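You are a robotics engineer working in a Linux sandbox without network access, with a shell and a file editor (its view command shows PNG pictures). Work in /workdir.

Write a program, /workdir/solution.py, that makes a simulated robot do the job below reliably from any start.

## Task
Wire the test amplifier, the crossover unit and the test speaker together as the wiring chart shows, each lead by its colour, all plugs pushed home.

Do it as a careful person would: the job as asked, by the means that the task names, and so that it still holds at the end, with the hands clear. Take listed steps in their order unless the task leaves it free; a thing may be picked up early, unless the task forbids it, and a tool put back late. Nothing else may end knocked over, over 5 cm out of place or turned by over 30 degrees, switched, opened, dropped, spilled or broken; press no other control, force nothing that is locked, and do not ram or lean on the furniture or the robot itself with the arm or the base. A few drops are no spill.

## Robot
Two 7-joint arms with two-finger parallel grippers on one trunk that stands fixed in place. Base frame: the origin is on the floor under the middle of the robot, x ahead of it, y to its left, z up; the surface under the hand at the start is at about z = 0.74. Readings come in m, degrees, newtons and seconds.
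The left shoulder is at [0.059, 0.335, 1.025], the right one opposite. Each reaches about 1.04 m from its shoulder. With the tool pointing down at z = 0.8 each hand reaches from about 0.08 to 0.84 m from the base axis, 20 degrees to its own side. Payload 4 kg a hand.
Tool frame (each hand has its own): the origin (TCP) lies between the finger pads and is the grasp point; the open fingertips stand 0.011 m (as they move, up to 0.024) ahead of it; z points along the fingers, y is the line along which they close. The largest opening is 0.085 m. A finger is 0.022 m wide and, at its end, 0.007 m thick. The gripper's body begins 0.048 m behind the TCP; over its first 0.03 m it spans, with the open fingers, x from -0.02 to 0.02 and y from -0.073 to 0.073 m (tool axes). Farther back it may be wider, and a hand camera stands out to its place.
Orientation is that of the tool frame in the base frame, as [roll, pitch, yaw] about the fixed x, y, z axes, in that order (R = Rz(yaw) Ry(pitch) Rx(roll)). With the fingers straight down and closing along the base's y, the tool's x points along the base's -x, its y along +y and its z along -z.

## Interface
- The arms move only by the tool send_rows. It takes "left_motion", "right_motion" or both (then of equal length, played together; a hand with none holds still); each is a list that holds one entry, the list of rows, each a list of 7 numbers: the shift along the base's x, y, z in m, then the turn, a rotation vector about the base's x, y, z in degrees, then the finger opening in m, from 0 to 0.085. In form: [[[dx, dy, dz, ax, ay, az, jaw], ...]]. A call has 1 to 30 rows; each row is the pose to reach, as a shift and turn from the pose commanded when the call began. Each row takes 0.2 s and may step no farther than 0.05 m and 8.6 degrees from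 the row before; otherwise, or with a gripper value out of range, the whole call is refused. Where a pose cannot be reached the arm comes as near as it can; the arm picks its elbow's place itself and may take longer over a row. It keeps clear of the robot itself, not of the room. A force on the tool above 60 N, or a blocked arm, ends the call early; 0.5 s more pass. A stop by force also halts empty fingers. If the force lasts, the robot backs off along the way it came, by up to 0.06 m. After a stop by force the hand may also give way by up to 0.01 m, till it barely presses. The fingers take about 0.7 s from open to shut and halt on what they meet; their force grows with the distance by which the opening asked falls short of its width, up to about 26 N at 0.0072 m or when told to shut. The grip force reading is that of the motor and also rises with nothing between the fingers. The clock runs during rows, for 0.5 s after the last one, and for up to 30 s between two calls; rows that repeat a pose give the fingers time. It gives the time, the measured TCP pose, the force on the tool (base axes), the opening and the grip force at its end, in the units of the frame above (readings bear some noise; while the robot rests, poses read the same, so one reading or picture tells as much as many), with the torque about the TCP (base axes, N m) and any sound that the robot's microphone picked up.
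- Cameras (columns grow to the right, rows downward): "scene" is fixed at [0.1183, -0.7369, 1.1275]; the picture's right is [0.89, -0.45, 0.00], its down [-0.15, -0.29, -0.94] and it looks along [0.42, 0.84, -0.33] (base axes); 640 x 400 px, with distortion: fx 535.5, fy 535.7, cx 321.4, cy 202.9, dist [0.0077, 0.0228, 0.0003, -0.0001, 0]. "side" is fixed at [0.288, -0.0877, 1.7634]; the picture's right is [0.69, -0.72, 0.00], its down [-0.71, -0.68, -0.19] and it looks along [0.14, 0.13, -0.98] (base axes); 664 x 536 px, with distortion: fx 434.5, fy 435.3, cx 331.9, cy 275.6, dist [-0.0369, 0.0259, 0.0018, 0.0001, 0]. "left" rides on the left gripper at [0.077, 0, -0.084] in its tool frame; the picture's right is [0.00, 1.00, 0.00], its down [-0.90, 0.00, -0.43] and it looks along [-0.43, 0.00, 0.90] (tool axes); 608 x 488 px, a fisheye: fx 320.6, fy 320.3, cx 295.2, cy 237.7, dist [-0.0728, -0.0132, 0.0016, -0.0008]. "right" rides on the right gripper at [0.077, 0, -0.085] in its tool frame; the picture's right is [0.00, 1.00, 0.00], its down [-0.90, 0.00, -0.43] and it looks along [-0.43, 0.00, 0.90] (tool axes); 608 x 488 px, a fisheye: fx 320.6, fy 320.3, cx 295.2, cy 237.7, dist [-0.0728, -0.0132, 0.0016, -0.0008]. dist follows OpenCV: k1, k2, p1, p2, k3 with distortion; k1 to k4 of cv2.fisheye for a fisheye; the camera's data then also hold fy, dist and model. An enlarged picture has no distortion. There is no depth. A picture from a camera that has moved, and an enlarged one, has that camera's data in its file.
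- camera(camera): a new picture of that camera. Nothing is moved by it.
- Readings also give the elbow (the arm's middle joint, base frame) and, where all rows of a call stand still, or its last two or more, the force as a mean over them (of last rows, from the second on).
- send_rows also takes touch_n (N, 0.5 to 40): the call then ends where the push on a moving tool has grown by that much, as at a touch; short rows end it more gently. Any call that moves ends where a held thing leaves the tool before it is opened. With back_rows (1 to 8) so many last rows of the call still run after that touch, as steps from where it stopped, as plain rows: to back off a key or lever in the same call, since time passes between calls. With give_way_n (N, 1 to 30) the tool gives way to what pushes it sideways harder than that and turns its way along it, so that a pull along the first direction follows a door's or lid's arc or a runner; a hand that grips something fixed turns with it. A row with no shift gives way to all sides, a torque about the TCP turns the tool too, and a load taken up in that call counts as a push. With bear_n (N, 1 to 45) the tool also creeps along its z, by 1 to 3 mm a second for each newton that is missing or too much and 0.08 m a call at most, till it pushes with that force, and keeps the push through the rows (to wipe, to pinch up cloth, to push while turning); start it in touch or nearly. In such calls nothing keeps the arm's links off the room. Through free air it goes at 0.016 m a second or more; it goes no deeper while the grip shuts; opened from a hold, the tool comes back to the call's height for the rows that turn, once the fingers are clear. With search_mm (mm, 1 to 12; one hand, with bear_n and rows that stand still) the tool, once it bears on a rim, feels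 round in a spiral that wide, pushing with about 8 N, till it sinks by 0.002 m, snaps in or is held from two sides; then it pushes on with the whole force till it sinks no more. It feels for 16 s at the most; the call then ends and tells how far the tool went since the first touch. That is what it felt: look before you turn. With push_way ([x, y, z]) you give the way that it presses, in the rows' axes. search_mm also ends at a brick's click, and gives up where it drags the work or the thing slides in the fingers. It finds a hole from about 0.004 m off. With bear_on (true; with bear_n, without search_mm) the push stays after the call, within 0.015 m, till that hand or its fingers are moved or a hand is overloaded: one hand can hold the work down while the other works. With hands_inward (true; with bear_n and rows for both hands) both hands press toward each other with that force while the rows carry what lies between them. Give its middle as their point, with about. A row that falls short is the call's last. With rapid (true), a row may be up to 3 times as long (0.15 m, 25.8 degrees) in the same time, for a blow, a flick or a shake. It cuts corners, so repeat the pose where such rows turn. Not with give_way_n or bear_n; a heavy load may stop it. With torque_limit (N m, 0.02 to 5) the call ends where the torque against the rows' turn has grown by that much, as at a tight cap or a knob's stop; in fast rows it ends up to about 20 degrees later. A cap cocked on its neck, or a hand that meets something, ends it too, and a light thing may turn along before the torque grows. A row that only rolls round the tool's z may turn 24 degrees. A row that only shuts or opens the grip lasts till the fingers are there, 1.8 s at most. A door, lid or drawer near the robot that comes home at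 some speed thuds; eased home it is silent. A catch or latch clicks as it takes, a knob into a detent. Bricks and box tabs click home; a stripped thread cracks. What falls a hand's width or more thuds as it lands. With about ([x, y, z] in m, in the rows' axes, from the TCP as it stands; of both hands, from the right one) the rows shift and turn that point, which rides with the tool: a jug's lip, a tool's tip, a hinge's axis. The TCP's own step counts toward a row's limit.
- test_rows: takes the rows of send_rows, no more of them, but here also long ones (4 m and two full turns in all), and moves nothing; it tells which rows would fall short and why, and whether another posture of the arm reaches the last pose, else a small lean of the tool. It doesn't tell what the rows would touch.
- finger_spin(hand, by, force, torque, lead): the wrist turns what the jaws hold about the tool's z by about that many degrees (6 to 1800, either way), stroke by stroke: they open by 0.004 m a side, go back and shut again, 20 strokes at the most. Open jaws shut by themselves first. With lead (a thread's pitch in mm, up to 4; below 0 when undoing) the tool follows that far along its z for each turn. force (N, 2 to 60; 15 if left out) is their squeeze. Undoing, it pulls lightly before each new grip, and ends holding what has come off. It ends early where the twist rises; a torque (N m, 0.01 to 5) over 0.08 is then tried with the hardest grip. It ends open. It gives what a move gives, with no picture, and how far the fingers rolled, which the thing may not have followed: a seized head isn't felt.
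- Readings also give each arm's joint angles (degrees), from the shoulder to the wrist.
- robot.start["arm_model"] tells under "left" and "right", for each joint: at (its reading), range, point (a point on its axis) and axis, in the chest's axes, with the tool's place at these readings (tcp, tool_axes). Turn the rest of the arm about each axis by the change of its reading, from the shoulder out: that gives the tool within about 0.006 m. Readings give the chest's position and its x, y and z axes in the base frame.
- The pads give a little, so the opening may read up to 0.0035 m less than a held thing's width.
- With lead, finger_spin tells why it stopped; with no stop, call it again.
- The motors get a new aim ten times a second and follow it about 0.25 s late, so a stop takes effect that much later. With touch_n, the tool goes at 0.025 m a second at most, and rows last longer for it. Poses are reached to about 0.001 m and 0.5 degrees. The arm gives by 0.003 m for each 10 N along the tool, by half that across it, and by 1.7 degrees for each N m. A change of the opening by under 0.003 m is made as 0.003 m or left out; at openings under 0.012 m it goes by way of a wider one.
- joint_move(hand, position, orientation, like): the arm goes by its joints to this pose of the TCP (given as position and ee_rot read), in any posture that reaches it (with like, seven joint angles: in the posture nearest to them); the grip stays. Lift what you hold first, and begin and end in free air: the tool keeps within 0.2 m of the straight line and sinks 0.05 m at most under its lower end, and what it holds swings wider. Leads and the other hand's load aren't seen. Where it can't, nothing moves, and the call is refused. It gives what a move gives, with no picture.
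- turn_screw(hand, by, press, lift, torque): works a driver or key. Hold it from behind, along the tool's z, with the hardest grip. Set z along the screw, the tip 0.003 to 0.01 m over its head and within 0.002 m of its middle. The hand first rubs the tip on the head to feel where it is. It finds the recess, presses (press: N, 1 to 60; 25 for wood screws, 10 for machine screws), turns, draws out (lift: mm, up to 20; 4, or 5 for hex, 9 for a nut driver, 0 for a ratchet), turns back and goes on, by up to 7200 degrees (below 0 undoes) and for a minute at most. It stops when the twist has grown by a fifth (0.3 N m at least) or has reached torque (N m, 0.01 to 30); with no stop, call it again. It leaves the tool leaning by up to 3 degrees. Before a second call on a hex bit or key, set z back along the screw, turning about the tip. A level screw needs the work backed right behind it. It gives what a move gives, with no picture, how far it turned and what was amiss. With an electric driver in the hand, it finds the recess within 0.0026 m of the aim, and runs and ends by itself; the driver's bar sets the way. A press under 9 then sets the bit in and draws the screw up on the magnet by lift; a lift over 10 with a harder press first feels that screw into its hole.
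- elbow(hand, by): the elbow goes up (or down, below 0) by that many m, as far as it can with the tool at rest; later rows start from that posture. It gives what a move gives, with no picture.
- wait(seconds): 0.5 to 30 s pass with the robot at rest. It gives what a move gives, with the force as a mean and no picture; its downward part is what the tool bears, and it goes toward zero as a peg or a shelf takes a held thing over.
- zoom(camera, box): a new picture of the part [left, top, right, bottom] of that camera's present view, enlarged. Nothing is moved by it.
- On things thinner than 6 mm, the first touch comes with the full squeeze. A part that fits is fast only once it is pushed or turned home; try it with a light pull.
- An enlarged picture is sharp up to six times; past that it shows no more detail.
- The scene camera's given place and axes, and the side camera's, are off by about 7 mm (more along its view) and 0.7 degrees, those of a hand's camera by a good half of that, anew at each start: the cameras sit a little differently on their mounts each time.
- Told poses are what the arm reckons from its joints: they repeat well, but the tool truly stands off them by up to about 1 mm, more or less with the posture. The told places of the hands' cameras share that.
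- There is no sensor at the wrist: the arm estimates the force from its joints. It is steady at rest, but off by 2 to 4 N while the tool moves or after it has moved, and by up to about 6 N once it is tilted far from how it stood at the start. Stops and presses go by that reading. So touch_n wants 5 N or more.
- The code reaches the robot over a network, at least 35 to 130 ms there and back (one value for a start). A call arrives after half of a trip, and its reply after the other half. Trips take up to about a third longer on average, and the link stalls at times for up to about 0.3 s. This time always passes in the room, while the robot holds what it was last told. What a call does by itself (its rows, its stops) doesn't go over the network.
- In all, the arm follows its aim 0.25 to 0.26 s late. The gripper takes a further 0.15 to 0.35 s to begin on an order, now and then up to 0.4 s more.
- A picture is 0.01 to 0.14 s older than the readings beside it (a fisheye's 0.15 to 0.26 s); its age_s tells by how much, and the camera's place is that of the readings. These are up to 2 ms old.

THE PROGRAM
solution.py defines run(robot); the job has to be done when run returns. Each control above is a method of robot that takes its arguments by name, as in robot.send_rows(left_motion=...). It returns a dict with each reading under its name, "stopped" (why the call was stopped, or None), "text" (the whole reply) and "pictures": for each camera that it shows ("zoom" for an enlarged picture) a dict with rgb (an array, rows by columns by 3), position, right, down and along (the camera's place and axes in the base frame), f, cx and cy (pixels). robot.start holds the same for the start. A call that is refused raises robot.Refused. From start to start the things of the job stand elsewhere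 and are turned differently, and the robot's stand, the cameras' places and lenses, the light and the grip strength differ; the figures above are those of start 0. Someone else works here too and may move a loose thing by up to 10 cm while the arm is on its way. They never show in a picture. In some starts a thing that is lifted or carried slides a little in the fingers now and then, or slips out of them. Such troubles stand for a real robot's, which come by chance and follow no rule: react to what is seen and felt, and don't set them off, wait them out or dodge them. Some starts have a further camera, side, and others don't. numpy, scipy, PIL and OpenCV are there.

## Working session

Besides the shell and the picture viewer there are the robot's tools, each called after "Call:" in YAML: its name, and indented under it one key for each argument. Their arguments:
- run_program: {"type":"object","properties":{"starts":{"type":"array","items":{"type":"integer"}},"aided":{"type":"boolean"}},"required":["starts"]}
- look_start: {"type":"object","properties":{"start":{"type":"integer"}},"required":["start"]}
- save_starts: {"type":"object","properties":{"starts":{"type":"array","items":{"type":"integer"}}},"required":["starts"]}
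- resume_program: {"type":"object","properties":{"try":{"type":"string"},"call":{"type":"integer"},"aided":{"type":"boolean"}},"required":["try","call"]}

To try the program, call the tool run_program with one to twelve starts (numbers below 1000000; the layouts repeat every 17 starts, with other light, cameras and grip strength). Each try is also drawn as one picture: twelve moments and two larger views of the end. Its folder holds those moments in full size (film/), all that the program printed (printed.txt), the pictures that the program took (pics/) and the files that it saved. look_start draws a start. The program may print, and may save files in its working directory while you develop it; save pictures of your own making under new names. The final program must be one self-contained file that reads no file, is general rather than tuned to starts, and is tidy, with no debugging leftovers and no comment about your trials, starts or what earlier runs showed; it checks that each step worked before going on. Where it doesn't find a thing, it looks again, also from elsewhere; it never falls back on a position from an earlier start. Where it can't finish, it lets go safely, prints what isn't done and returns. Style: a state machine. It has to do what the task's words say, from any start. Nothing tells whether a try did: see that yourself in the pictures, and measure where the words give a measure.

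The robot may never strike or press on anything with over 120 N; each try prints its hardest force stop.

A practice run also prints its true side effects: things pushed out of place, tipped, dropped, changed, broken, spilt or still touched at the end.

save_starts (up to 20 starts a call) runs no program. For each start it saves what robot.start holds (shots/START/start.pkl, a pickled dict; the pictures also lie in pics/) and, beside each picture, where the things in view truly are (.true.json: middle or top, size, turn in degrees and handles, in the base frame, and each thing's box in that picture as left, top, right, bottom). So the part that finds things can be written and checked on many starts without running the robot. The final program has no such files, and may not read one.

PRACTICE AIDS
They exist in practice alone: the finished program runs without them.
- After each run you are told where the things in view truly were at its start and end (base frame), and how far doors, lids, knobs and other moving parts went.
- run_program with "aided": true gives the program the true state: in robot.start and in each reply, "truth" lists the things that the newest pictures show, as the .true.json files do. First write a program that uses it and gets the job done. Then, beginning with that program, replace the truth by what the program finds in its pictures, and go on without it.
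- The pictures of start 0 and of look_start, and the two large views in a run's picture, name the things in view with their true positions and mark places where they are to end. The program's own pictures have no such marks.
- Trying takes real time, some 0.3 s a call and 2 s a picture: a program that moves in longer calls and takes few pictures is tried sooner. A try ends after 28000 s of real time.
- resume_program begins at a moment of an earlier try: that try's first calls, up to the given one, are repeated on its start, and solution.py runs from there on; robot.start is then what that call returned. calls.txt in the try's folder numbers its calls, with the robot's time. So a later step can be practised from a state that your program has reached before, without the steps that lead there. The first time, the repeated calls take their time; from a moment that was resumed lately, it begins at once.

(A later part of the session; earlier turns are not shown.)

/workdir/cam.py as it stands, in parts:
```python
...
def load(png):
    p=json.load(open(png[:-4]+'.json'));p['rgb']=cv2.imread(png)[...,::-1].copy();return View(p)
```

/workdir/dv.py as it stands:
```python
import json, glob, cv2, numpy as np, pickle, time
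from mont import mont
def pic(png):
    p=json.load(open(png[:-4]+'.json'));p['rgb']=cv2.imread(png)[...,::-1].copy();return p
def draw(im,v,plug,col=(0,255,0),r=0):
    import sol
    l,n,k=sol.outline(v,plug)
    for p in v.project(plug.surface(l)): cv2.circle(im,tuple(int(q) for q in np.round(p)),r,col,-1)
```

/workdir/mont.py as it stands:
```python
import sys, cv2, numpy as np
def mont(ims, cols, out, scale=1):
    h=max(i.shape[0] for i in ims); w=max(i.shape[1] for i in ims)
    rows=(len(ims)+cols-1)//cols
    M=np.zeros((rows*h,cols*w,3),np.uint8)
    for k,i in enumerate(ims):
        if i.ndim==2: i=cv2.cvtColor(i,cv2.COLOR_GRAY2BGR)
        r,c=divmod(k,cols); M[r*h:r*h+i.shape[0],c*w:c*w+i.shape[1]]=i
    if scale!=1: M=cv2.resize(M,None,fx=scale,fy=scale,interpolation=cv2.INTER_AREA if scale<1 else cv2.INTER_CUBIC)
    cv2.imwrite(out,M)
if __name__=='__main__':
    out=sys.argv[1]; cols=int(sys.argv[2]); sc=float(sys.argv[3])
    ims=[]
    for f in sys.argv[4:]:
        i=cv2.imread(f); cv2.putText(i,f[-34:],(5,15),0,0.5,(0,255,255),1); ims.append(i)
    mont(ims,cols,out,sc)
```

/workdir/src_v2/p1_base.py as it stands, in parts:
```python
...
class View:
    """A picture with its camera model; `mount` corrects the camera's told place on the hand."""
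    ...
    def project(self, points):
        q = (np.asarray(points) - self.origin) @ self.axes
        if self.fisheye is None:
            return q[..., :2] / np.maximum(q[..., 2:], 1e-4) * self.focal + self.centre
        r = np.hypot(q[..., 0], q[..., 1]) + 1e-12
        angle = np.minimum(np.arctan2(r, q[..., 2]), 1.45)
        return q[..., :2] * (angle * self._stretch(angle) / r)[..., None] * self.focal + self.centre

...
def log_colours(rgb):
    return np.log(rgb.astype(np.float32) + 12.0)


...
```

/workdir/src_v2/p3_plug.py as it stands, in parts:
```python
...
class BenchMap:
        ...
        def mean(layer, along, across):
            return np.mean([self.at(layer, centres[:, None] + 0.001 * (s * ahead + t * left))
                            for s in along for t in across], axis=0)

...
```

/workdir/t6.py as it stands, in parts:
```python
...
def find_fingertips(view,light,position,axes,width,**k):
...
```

View /workdir/view/a.png

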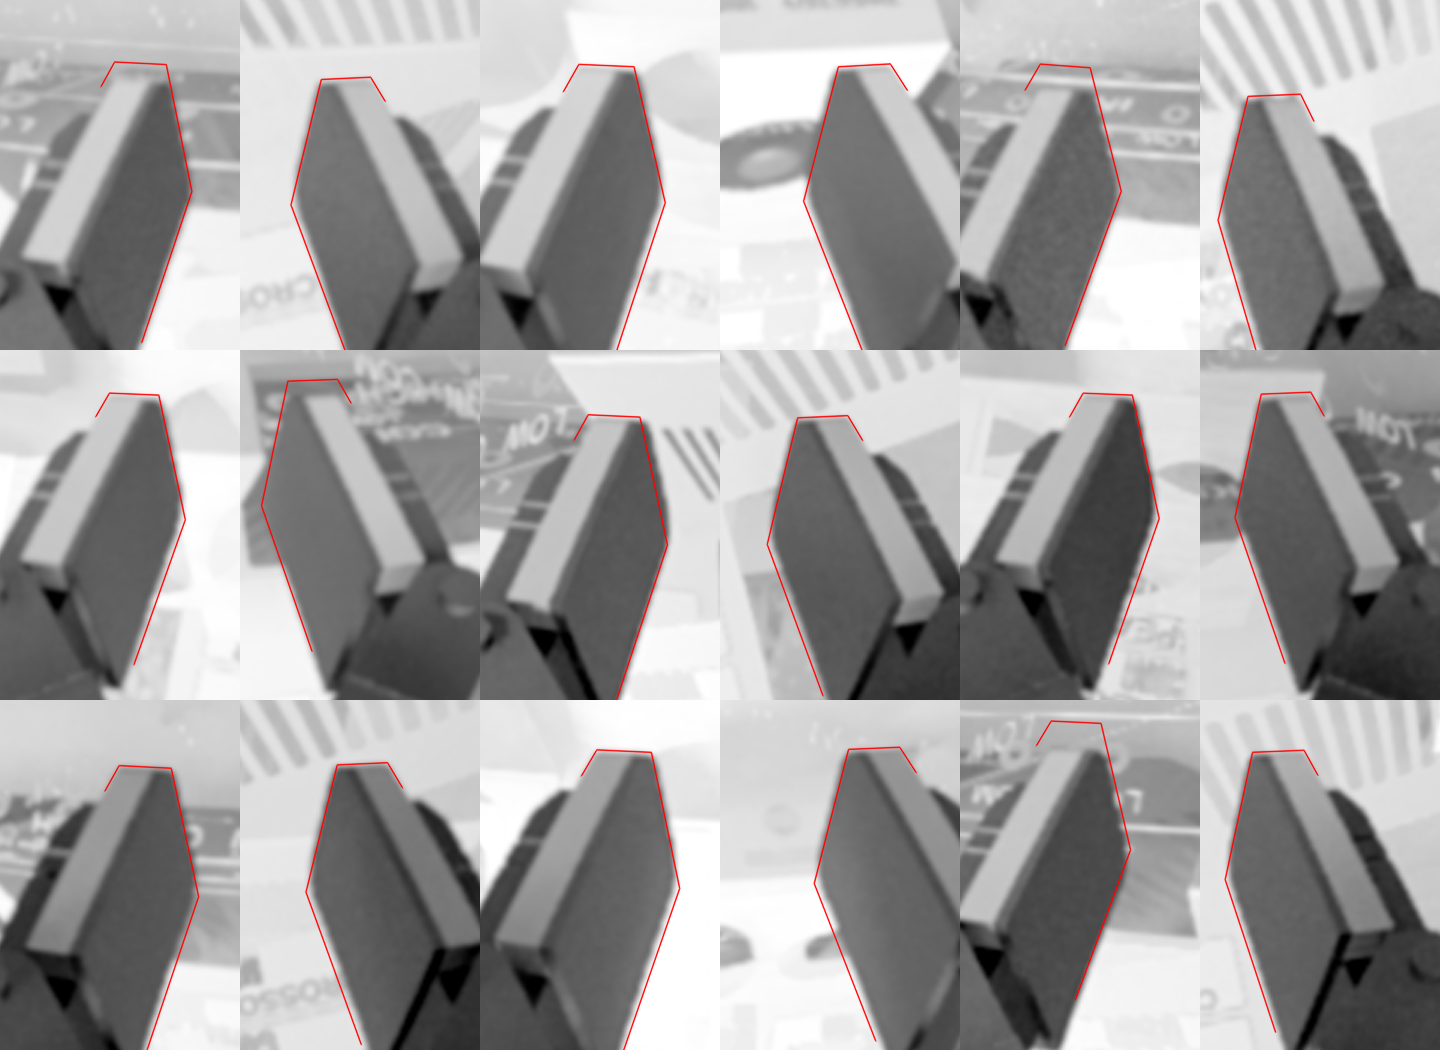

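Call:
save_starts:
  starts: [100,101,102,103,104,105,106,107,108,109,110,111,112,113,114,115,116,117,118,119]

```text
shots/100: start.pkl, pics/000_scene.true.json, pics/000_right.true.json, pics/000_left.true.json, pics/000_side.true.json
shots/101: start.pkl, pics/000_scene.true.json, pics/000_right.true.json, pics/000_left.true.json, pics/000_side.true.json
shots/102: start.pkl, pics/000_scene.true.json, pics/000_right.true.json, pics/000_left.true.json, pics/000_side.true.json
shots/103: start.pkl, pics/000_scene.true.json, pics/000_right.true.json, pics/000_left.true.json, pics/000_side.true.json
shots/104: start.pkl, pics/000_scene.true.json, pics/000_right.true.json, pics/000_left.true.json, pics/000_side.true.json
shots/105: start.pkl, pics/000_scene.true.json, pics/000_right.true.json, pics/000_left.true.json, pics/000_side.true.json
shots/106: start.pkl, pics/000_scene.true.json, pics/000_right.true.json, pics/000_left.true.json, pics/000_side.true.json
shots/107: start.pkl, pics/000_scene.true.json, pics/000_right.true.json, pics/000_left.true.json, pics/000_side.true.json
shots/108: start.pkl, pics/000_scene.true.json, pics/000_right.true.json, pics/000_left.true.json, pics/000_side.true.json
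shots/109: start.pkl, pics/000_scene.true.json, pics/000_right.true.json, pics/000_left.true.json, pics/000_side.true.json
shots/110: start.pkl, pics/000_scene.true.json, pics/000_right.true.json, pics/000_left.true.json, pics/000_side.true.json
shots/111: start.pkl, pics/000_scene.true.json, pics/000_right.true.json, pics/000_left.true.json, pics/000_side.true.json
shots/112: start.pkl, pics/000_scene.true.json, pics/000_right.true.json, pics/000_left.true.json, pics/000_side.true.json
shots/113: start.pkl, pics/000_scene.true.json, pics/000_right.true.json, pics/000_left.true.json, pics/000_side.true.json
shots/114: start.pkl, pics/000_scene.true.json, pics/000_right.true.json, pics/000_left.true.json, pics/000_side.true.json
shots/115: start.pkl, pics/000_scene.true.json, pics/000_right.true.json, pics/000_left.true.json, pics/000_side.true.json
shots/116: start.pkl, pics/000_scene.true.json, pics/000_right.true.json, pics/000_left.true.json, pics/000_side.true.json
shots/117: start.pkl, pics/000_scene.true.json, pics/000_right.true.json, pics/000_left.true.json, pics/000_side.true.json
shots/118: start.pkl, pics/000_scene.true.json, pics/000_right.true.json, pics/000_left.true.json, pics/000_side.true.json
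shots/119: start.pkl, pics/000_scene.true.json, pics/000_right.true.json, pics/000_left.true.json, pics/000_side.true.json
```

```bash
cd /workdir && cat > t7.py <<'E'
from t6 import *
import os
R=[]
for s in sorted(os.listdir('shots')):
    if not os.path.exists(f'shots/{s}/start.pkl'): continue
    st=pickle.load(open(f'shots/{s}/start.pkl','rb'))
    for side in ('left','right'):
        p=st['pictures'][side]; v=View(p)
        pos=np.array(st[side+'_position']); ax=Rotation.from_euler('xyz',st[side+'_ee_rot'],degrees=True).as_matrix()
        light=cv2.GaussianBlur(log_colours(p['rgb']).mean(-1),(0,0),0.7)
        res=find_fingertips(v,light,pos,ax,0.085)
        R.append(np.r_[res[0][1]-v.project(res[0][0]),res[1][1]-v.project(res[1][0]),res[0][2],res[1][2],p['f'],st[side+'_gripper_width'],ax.T@(v.origin-pos)*1e3])
R=np.array(R); np.set_printoptions(suppress=True,linewidth=200,precision=2)
ok=R[:,4:6].min(1)>0.55
print(len(R),ok.sum()); print(R[ok][:,:4].mean(0),R[ok][:,:4].std(0)); print(np.median(R[:,:4],0)); print(R[:,6:].mean(0),R[:,6:].std(0))
print(R[:20])
E
python3 t7.py
```

```text
74 9
[ 0.38  3.91 -5.47  2.36] [6.96 6.68 7.19 6.35]
[ 0.39  2.   -0.03 -0.09]
[320.6    0.09  77.2   -0.1  -84.63] [0.   0.   0.75 0.76 0.6 ]
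[[  5.42   7.63   5.27  -0.77   0.66   0.41 320.6    0.09  77.2    0.65 -85.  ]
 [ -7.72   0.54  -3.65  19.32   0.39   0.67 320.6    0.09  77.8    0.3  -84.2 ]
 [  2.37   9.   -19.51  20.86   0.73   0.37 320.6    0.09  76.15  -0.9  -85.27]
 [-21.34   5.41  -0.79  -1.3    0.34   0.67 320.6    0.09  75.21  -0.1  -84.56]
 [ -1.72   7.36  19.12 -12.53   0.63   0.38 320.6    0.09  77.65  -1.13 -85.33]
 [  0.83 -19.66  -2.03   3.5    0.33   0.72 320.6    0.09  76.8   -1.5  -84.4 ]
 [  1.49   4.72  -6.82   5.04   0.78   0.43 320.6    0.09  77.5   -1.3  -85.3 ]
 [  3.86   2.     1.68   2.05   0.4    0.77 320.6    0.09  76.5   -1.27 -84.6 ]
 [  3.69  12.8    1.58  -0.5    0.81   0.37 320.6    0.09  77.1    0.83 -85.  ]
 [-16.29 -10.07   0.05   5.18   0.43   0.74 320.6    0.09  77.6    0.74 -84.2 ]
 [ -2.26   2.    -2.08  -3.67   0.66   0.52 320.6    0.09  76.65  -0.9  -85.03]
 [-13.88  -8.2    0.37  -9.39   0.29   0.63 320.6    0.09  77.    -0.8  -83.7 ]
 [  6.68  -9.02  15.77  -9.68   0.44   0.42 320.6    0.09  77.5    0.9  -85.2 ]
 [-13.68   1.48  -4.81   0.89   0.39   0.83 320.6    0.09  78.15   0.05 -84.14]
 [  7.55  -4.37 -17.45  10.25   0.58   0.36 320.6    0.09  77.8    1.04 -85.4 ]
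 [  1.6  -14.21 -12.13  -1.14   0.38   0.77 320.6    0.09  77.85  -0.   -84.34]
 [  5.63   3.21   6.55  -2.05   0.57   0.43 320.6    0.09  75.65   0.3  -85.33]
 [ 16.69  10.91  -0.23 -14.44   0.36   0.76 320.6    0.09  77.7    0.56 -83.5 ]
 [ -3.23  -0.01   0.04  -7.72   0.7    0.51 320.6    0.09  77.3   -0.21 -85.  ]
 [-19.93   0.51   4.51  -1.62   0.39   0.55 320.6    0.09  77.35  -0.5  -84.37]]
```

```bash
cd /workdir && awk '/STATE inspect .*IN-/{n++} n==2{print} /final/{if(n==2)exit}' runs/012_start28/log.txt | cut -c1-200; echo ......; awk '/STATE inspect .*crossover.*COM/{n++} n==1{print}' runs/012_start28/log.txt | cut -c1-260; grep -E "verify" runs/012_start28/log.txt; ls runs/012_start28/pics/*.png | tail -32 | xargs -n1 basename | tr '\n' ' '
```

```text
STATE inspect ('crossover', 'IN-')
   go left [0.6143 0.1646 0.895 ] -15.0 0.0 0.085 err [ 0.3  0.7 -0.6] F [-1.   1.5  1.2] w 0.0853 t 173.2  
   go right [ 0.44 -0.3   1.02] 0.0 0.0 0.085 err [-0.5  0.4 -0.3] F [ 0.6 -1.5 -1.2] w 0.0853 t 173.2  
  top left [0.569  0.1584 0.7465] -45.6 -0.7 0.91
  map 5
  hold Hold(offset=-0.006, opening=0.024, aside=0.003000000000000001, floor=0.0048) 4.21
STATE grasp ('crossover', 'IN-')
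   go left [0.5646 0.1672 0.8106] 9.3 -45.6 0.024 err [ 0.3 -0.1 -0.2] F [ 0.9 -0.1  0. ] w 0.0243 t 176.9  
  hover [0.5691 0.1584 0.7475] -45.3 -1.0 2 0.88
   go left [0.5646 0.1673 0.7956] 10.0 -45.3 0.024 err [ 0.2 -0.6 -0.8] F [0.1 1.1 1.1] w 0.0243 t 177.8  
   go left [0.5646 0.1673 0.7706] 10.0 -45.3 0.024 err [ 0.4  0.2 -0.5] F [0.2 0.5 1.4] w 0.0243 t 179.5  
   go left [0.5646 0.1673 0.7706] 10.0 -45.3 0.0 err [ 0.3  0.1 -0.5] F [0.1 0.2 1.4] w 0.014 t 180.7  
STATE carry ('crossover', 'IN-')
   go left [0.6463 0.1686 0.8048] 9.9 0.0 0.0 err [ 0.3 -0.2 -0.1] F [-0.7  1.2  0.1] w 0.014 t 188.2  
STATE take_aim ('crossover', 'IN-')
  held [ 1.19  0.44 -0.13] -1.5 -0.2 1 0.8
  hole [-0.    0.99 -0.01] 0.68
STATE enter ('crossover', 'IN-')
   go left [0.664  0.1688 0.8049] 10.1 1.6 0.0 err [ 0.5  0.1 -0.5] F [-0.4  0.7 -0.1] w 0.014 t 189.6  
  miss [-0.    0.02  0.69]
   go left [0.664  0.1688 0.8052] 10.1 1.6 0.0 err [ 0.5  0.1 -0.5] F [-0.4  0.7 -0.1] w 0.014 t 190.5  
  miss [-0.    0.02  0.32]
   go left [0.676  0.1688 0.8052] 10.1 1.6 0.0 err [-0.3 -0.3 -0.5] F [-3.9  1.4  0. ] w 0.014 t 192.7  
  depth 8.51
STATE push ('crossover', 'IN-')
   go left [0.6926 0.169  0.8052] 10.1 1.6 0.0 err [-10.3  -0.8  -2.2] F [-22.9   2.6   4.3] w 0.0135 t 194.6  
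  depth 14.56
   go left [0.6981 0.1692 0.8057] 10.1 1.6 0.0 err [-12.7  -1.1  -3. ] F [-26.8   4.3   3.7] w 0.0135 t 195.8  
  depth 17.49
   go left [0.7033 0.1697 0.806 ] 10.1 1.6 0.0 err [-8.2 -1.  -3.3] F [-16.9   2.1   0.6] w 0.014 t 196.9   snap
  depth 27.45
   go left [0.6948 0.1687 0.8027] 10.1 1.6 0.0 err [-0.2  0.1 -0.5] F [-2.2  0.2  0.8] w 0.014 t 197.8  
  final True 27.41 [27.41 -0.23 -2.97] [27.4   0.76 -2.97]
......
STATE inspect ('crossover', 'COM')
   go left [0.5623 0.1649 0.8948] -15.0 0.0 0.085 err [ 0.4 -0.2 -0.4] F [-1.8 -0.2 -0.1] w 0.0853 t 421.5  
   go right [ 0.44 -0.3   1.02] 0.0 0.0 0.085 err [-0.8  0.4 -0.7] F [-0.3 -1.8 -0.4] w 0.0853 t 421.5  
  top left [0.5059 0.1763 0.7464] 108.7 -1.4 0.99
  map 12
  hold Hold(offset=-0.002, opening=0.024, aside=0.003000000000000001, floor=0.0048) 3.03
STATE grasp ('crossover', 'COM')
   go left [0.5047 0.1706 0.8105] 8.6 108.7 0.024 err [ 0. -1. -1.] F [-1.4  1.   1.3] w 0.0243 t 427.4  
  hover [0.5059 0.1762 0.7481] 108.8 -1.9 -26 0.95
   go left [0.5049 0.17   0.7956] 10.0 108.8 0.024 err [ 0.3 -0.4 -0.5] F [-1.2  0.   1.5] w 0.0243 t 428.3  
   go left [0.5049 0.17   0.7706] 10.0 108.8 0.024 err [-0.2 -0.2 -0.8] F [-1.3  0.5  1.1] w 0.0243 t 430.0  
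   go left [0.5049 0.17   0.7706] 10.0 108.8 0.0 err [-0.1 -0.1 -0.7] F [-1.1  0.7  1. ] w 0.014 t 431.4  
STATE carry ('crossover', 'COM')
   go left [0.651  0.0606 0.8046] 9.8 0.0 0.0 err [ 1.2  3.1 -0.3] F [-0.8  5.3  1.4] w 0.014 t 443.1  
  SETBACK the hand did not get to the socket
STATE put_down ('crossover', 'COM')
   go left [0.4663 0.1825 0.7899] 9.8 40.0 0.0 err [ 2.  -9.2  2.6] F [ 5.5 -7.5  1.8] w 0.014 t 446.9   pop
   go left [0.4663 0.1825 0.7699] 9.8 40.0 0.0 err [ 0.2 -1.2  0.2] F [ 5.1 -8.9  2.1] w 0.014 t 448.4  
STATE withdraw ('crossover', 'COM')
   go left [0.4663 0.1825 0.7699] 9.8 40.0 0.024 err [ 0.7 -5.2  2.3] F [0.9 1.7 1.9] w 0.024 t 450.6  
   go left [0.4643 0.1808 0.89  ] 9.8 40.0 0.024 err [-2.9  5.9 -2.4] F [-0.6  1.2  0.2] w 0.024 t 455.9  
   go left [0.4525 0.2046 0.8876] 9.4 39.8 0.024 err [ 0.  -0.6 -0.5] F [ 0.5 -0.4  1.4] w 0.024 t 457.3  
   go left [0.4506 0.203  0.9176] 9.4 39.8 0.024 err [ 0.   0.2 -0.4] F [-0.3  1.1 -0.2] w 0.024 t 459.2  
STATE choose ('crossover', 'COM')
   go left [0.6548 0.2705 0.9547] -10.0 0.0 0.085 err [-0.4  0.  -0.6] F [-1.3  0.3  0.4] w 0.0848 t 462.0  
   go right [ 0.6711 -0.0691  0.9671] 0.0 0.0 0.085 err [-0.1  0.7  0.2] F [ 0.2 -0.8 -0.1] w 0.0853 t 462.0  
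  order () 0
  move -0.1 green [0.475 0.16  0.747] 66 0.94 ('crossover', 'COM')
STATE verify ('crossover', 'COM')
  verify ('crossover', 'IN+') 3.0 0.94 0.01
STATE verify ('crossover', 'IN+')
  verify ('crossover', 'IN+') 1.8 0.96 0.02
  verify ('crossover', 'IN-') 6.0 0.18 0.39
  verify ('crossover', 'LOW') 0.2 1.0 0.06
  verify ('crossover', 'COM') -0.1 1.0 -0.01
  verify ('crossover', 'HIGH') -0.3 1.0 -0.03
  verify ('speaker', 'WOOFER') 2.4 0.14 0.09
  verify ('speaker', 'COM') -1.3 0.08 0.0
  verify ('speaker', 'TWEETER') 11.2 0.17 0.16
  verify ('amplifier', 'PLUS') 0.9 0.9 0.04
  verify ('amplifier', 'MINUS') 1.0 1.0 0.22
STATE verify ('crossover', 'IN-')
  verify ('crossover', 'IN+') 1.6 0.94 0.03
  verify ('crossover', 'IN-') 1.4 0.94 0.23
  verify ('crossover', 'LOW') 1.2 1.0 0.08
  verify ('crossover', 'COM') 1.0 1.0 0.03
  verify ('crossover', 'HIGH') 0.8 1.0 -0.03
  verify ('speaker', 'WOOFER') 3.0 0.13 0.07
  verify ('speaker', 'COM') 5.0 0.08 0.01
  verify ('speaker', 'TWEETER') -0.1 0.16 0.17
  verify ('amplifier', 'PLUS') 1.5 0.92 0.08
  verify ('amplifier', 'MINUS') 1.7 0.98 0.19
203_zoom.png 212_left.png 213_right.png 215_zoom.png 219_zoom.png 224_zoom.png 233_left.png 234_right.png 238_zoom.png 241_zoom.png 248_zoom.png 258_left.png 259_right.png 261_zoom.png 265_zoom.png 278_left.png 279_right.png 281_zoom.png 284_zoom.png 290_zoom.png 298_zoom.png 311_zoom.png 313_zoom.png 315_zoom.png 317_left.png 318_right.png 320_zoom.png 323_zoom.png 329_zoom.png 338_zoom.png 340_zoom.png 342_zoom.png 
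```

View /workdir/runs/012_start28/film.png

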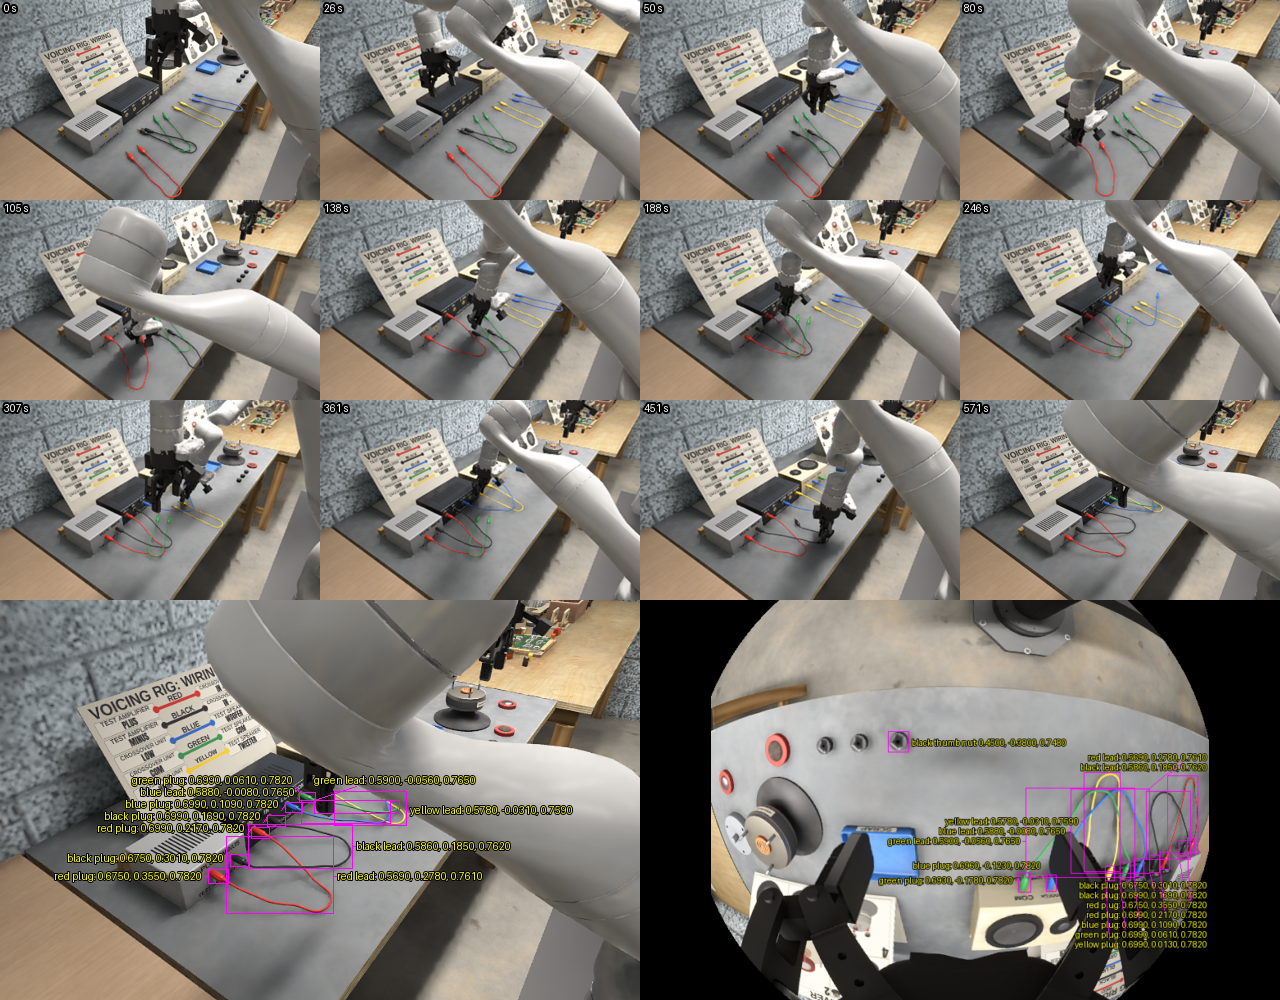

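```bash
cd /workdir && for s in 2 3 22 28 29 10; do echo "== $s"; grep -A1 "STATE carry" runs/012_start$s/log.txt | grep -v '^--' | paste - - | sed -E 's/STATE carry //; s/ +go (left|right) .* err/ err/; s/ w .*//' | awk '{print}' | grep -E "COM|IN-|MINUS"; done; python3 - <<'E'
import glob,cv2,numpy as np
ims=[]
for s in (2,3,22,28):
    f=sorted(glob.glob(f'/workdir/runs/012_start{s}/film/*'))
    print(f[-3:])
E
ls runs/012_start2/film
```

```text
== 2
('crossover', 'IN-')	 err [-0.1 -0.1 -0.1] F [-0.7  0.4 -0.5]
('amplifier', 'MINUS')	 err [-0.1  0.2  0.2] F [-0.1 -0.9  0. ]
('speaker', 'COM')	 err [ 0.   0.6 -1. ] F [ 0.4  0.8 -0.9]
('crossover', 'COM')	 err [ 0.1  0.3 -0. ] F [-0.2  0.1  0.1]
== 3
('amplifier', 'MINUS')	 err [-0.5  0.2  0.2] F [-1.1 -1.3  1.9]
('crossover', 'IN-')	 err [-0.7  0.4  0. ] F [ 0.8 -1.4 -0.4]
('crossover', 'COM')	 err [-0.6 -0.3 -0.5] F [-0.4  1.  -0.2]
('speaker', 'COM')	 err [-0.5  0.2 -0.9] F [-1.8  0.3 -1.5]
== 22
('crossover', 'IN-')	 err [ 0.3  0.2 -0.4] F [-0.6  1.3 -0.1]
('amplifier', 'MINUS')	 err [-0.8  0.2 -0.2] F [-0.8  0.3 -2. ]
('speaker', 'COM')	 err [ 0.5 -0.1 -1.2] F [-0.9  2.3  0.9]
('crossover', 'COM')	 err [-0.3  0.5  0. ] F [-0.1  0.3 -1.7]
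== 28
('amplifier', 'MINUS')	 err [ 0.4  0.1 -0.1] F [-0.6  0.5  0.9]
('crossover', 'IN-')	 err [ 0.3 -0.2 -0.1] F [-0.7  1.2  0.1]
('speaker', 'COM')	 err [ 0.   0.2 -0.3] F [-1.8 -1.4 -1.5]
('crossover', 'COM')	 err [ 1.2  3.1 -0.3] F [-0.8  5.3  1.4]
('crossover', 'COM')	 err [ 0.3  0.4 -0.7] F [-0.1  1.6  0. ]
('crossover', 'IN-')	 err [-0.1 -0.2 -0.6] F [-0.6  1.3 -0.3]
== 29
('speaker', 'COM')	 err [-0.2  0.8 -0.6] F [-0.1 -1.4  0.7]
('crossover', 'COM')	 err [-1.1  0.2  0.7] F [1.2 0.  0.8]
('crossover', 'IN-')	 err [-1.5  0.6  0.3] F [ 2.  -1.8  0. ]
('amplifier', 'MINUS')	 err [-1.8  0.2  0.4] F [2.3 0.2 0.8]
== 10
('speaker', 'COM')	 err [0.2 0.3 0.3] F [-0.4  1.6  2.4]
('crossover', 'COM')	 err [-0.7 -0.4  0.5] F [-1.8 -0.6  1.3]
('amplifier', 'MINUS')	 err [ 0.1 -0.3 -0.6] F [-1.  -0.8  1.7]
('crossover', 'IN-')	 err [ 0.4  0.2 -0.9] F [-0.4  0.4  0.5]
['/workdir/runs/012_start2/film/09_324s.png', '/workdir/runs/012_start2/film/10_392s.png', '/workdir/runs/012_start2/film/11_484s.png']
['/workdir/runs/012_start3/film/09_308s.png', '/workdir/runs/012_start3/film/10_367s.png', '/workdir/runs/012_start3/film/11_428s.png']
['/workdir/runs/012_start22/film/09_305s.png', '/workdir/runs/012_start22/film/10_364s.png', '/workdir/runs/012_start22/film/11_420s.png']
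['/workdir/runs/012_start28/film/09_361s.png', '/workdir/runs/012_start28/film/10_451s.png', '/workdir/runs/012_start28/film/11_571s.png']
00_0s.png
01_29s.png
02_54s.png
03_79s.png
04_98s.png
05_131s.png
06_155s.png
07_206s.png
08_244s.png
09_324s.png
10_392s.png
11_484s.png
```

```bash
cd /workdir && ls runs/012_start28/pics/*_left.png | xargs -n1 basename | tr '\n' ' '; P=runs/012_start28/pics; F=($(ls $P/*_left.png)); python3 mont.py view/a.png 3 0.8 ${F[4]} ${F[5]} ${F[7]} ${F[9]} ${F[-4]} ${F[-3]}
```

```text
000_left.png 005_left.png 009_left.png 013_left.png 016_left.png 020_left.png 038_left.png 062_left.png 088_left.png 111_left.png 136_left.png 159_left.png 170_left.png 191_left.png 212_left.png 233_left.png 258_left.png 278_left.png 317_left.png 
```

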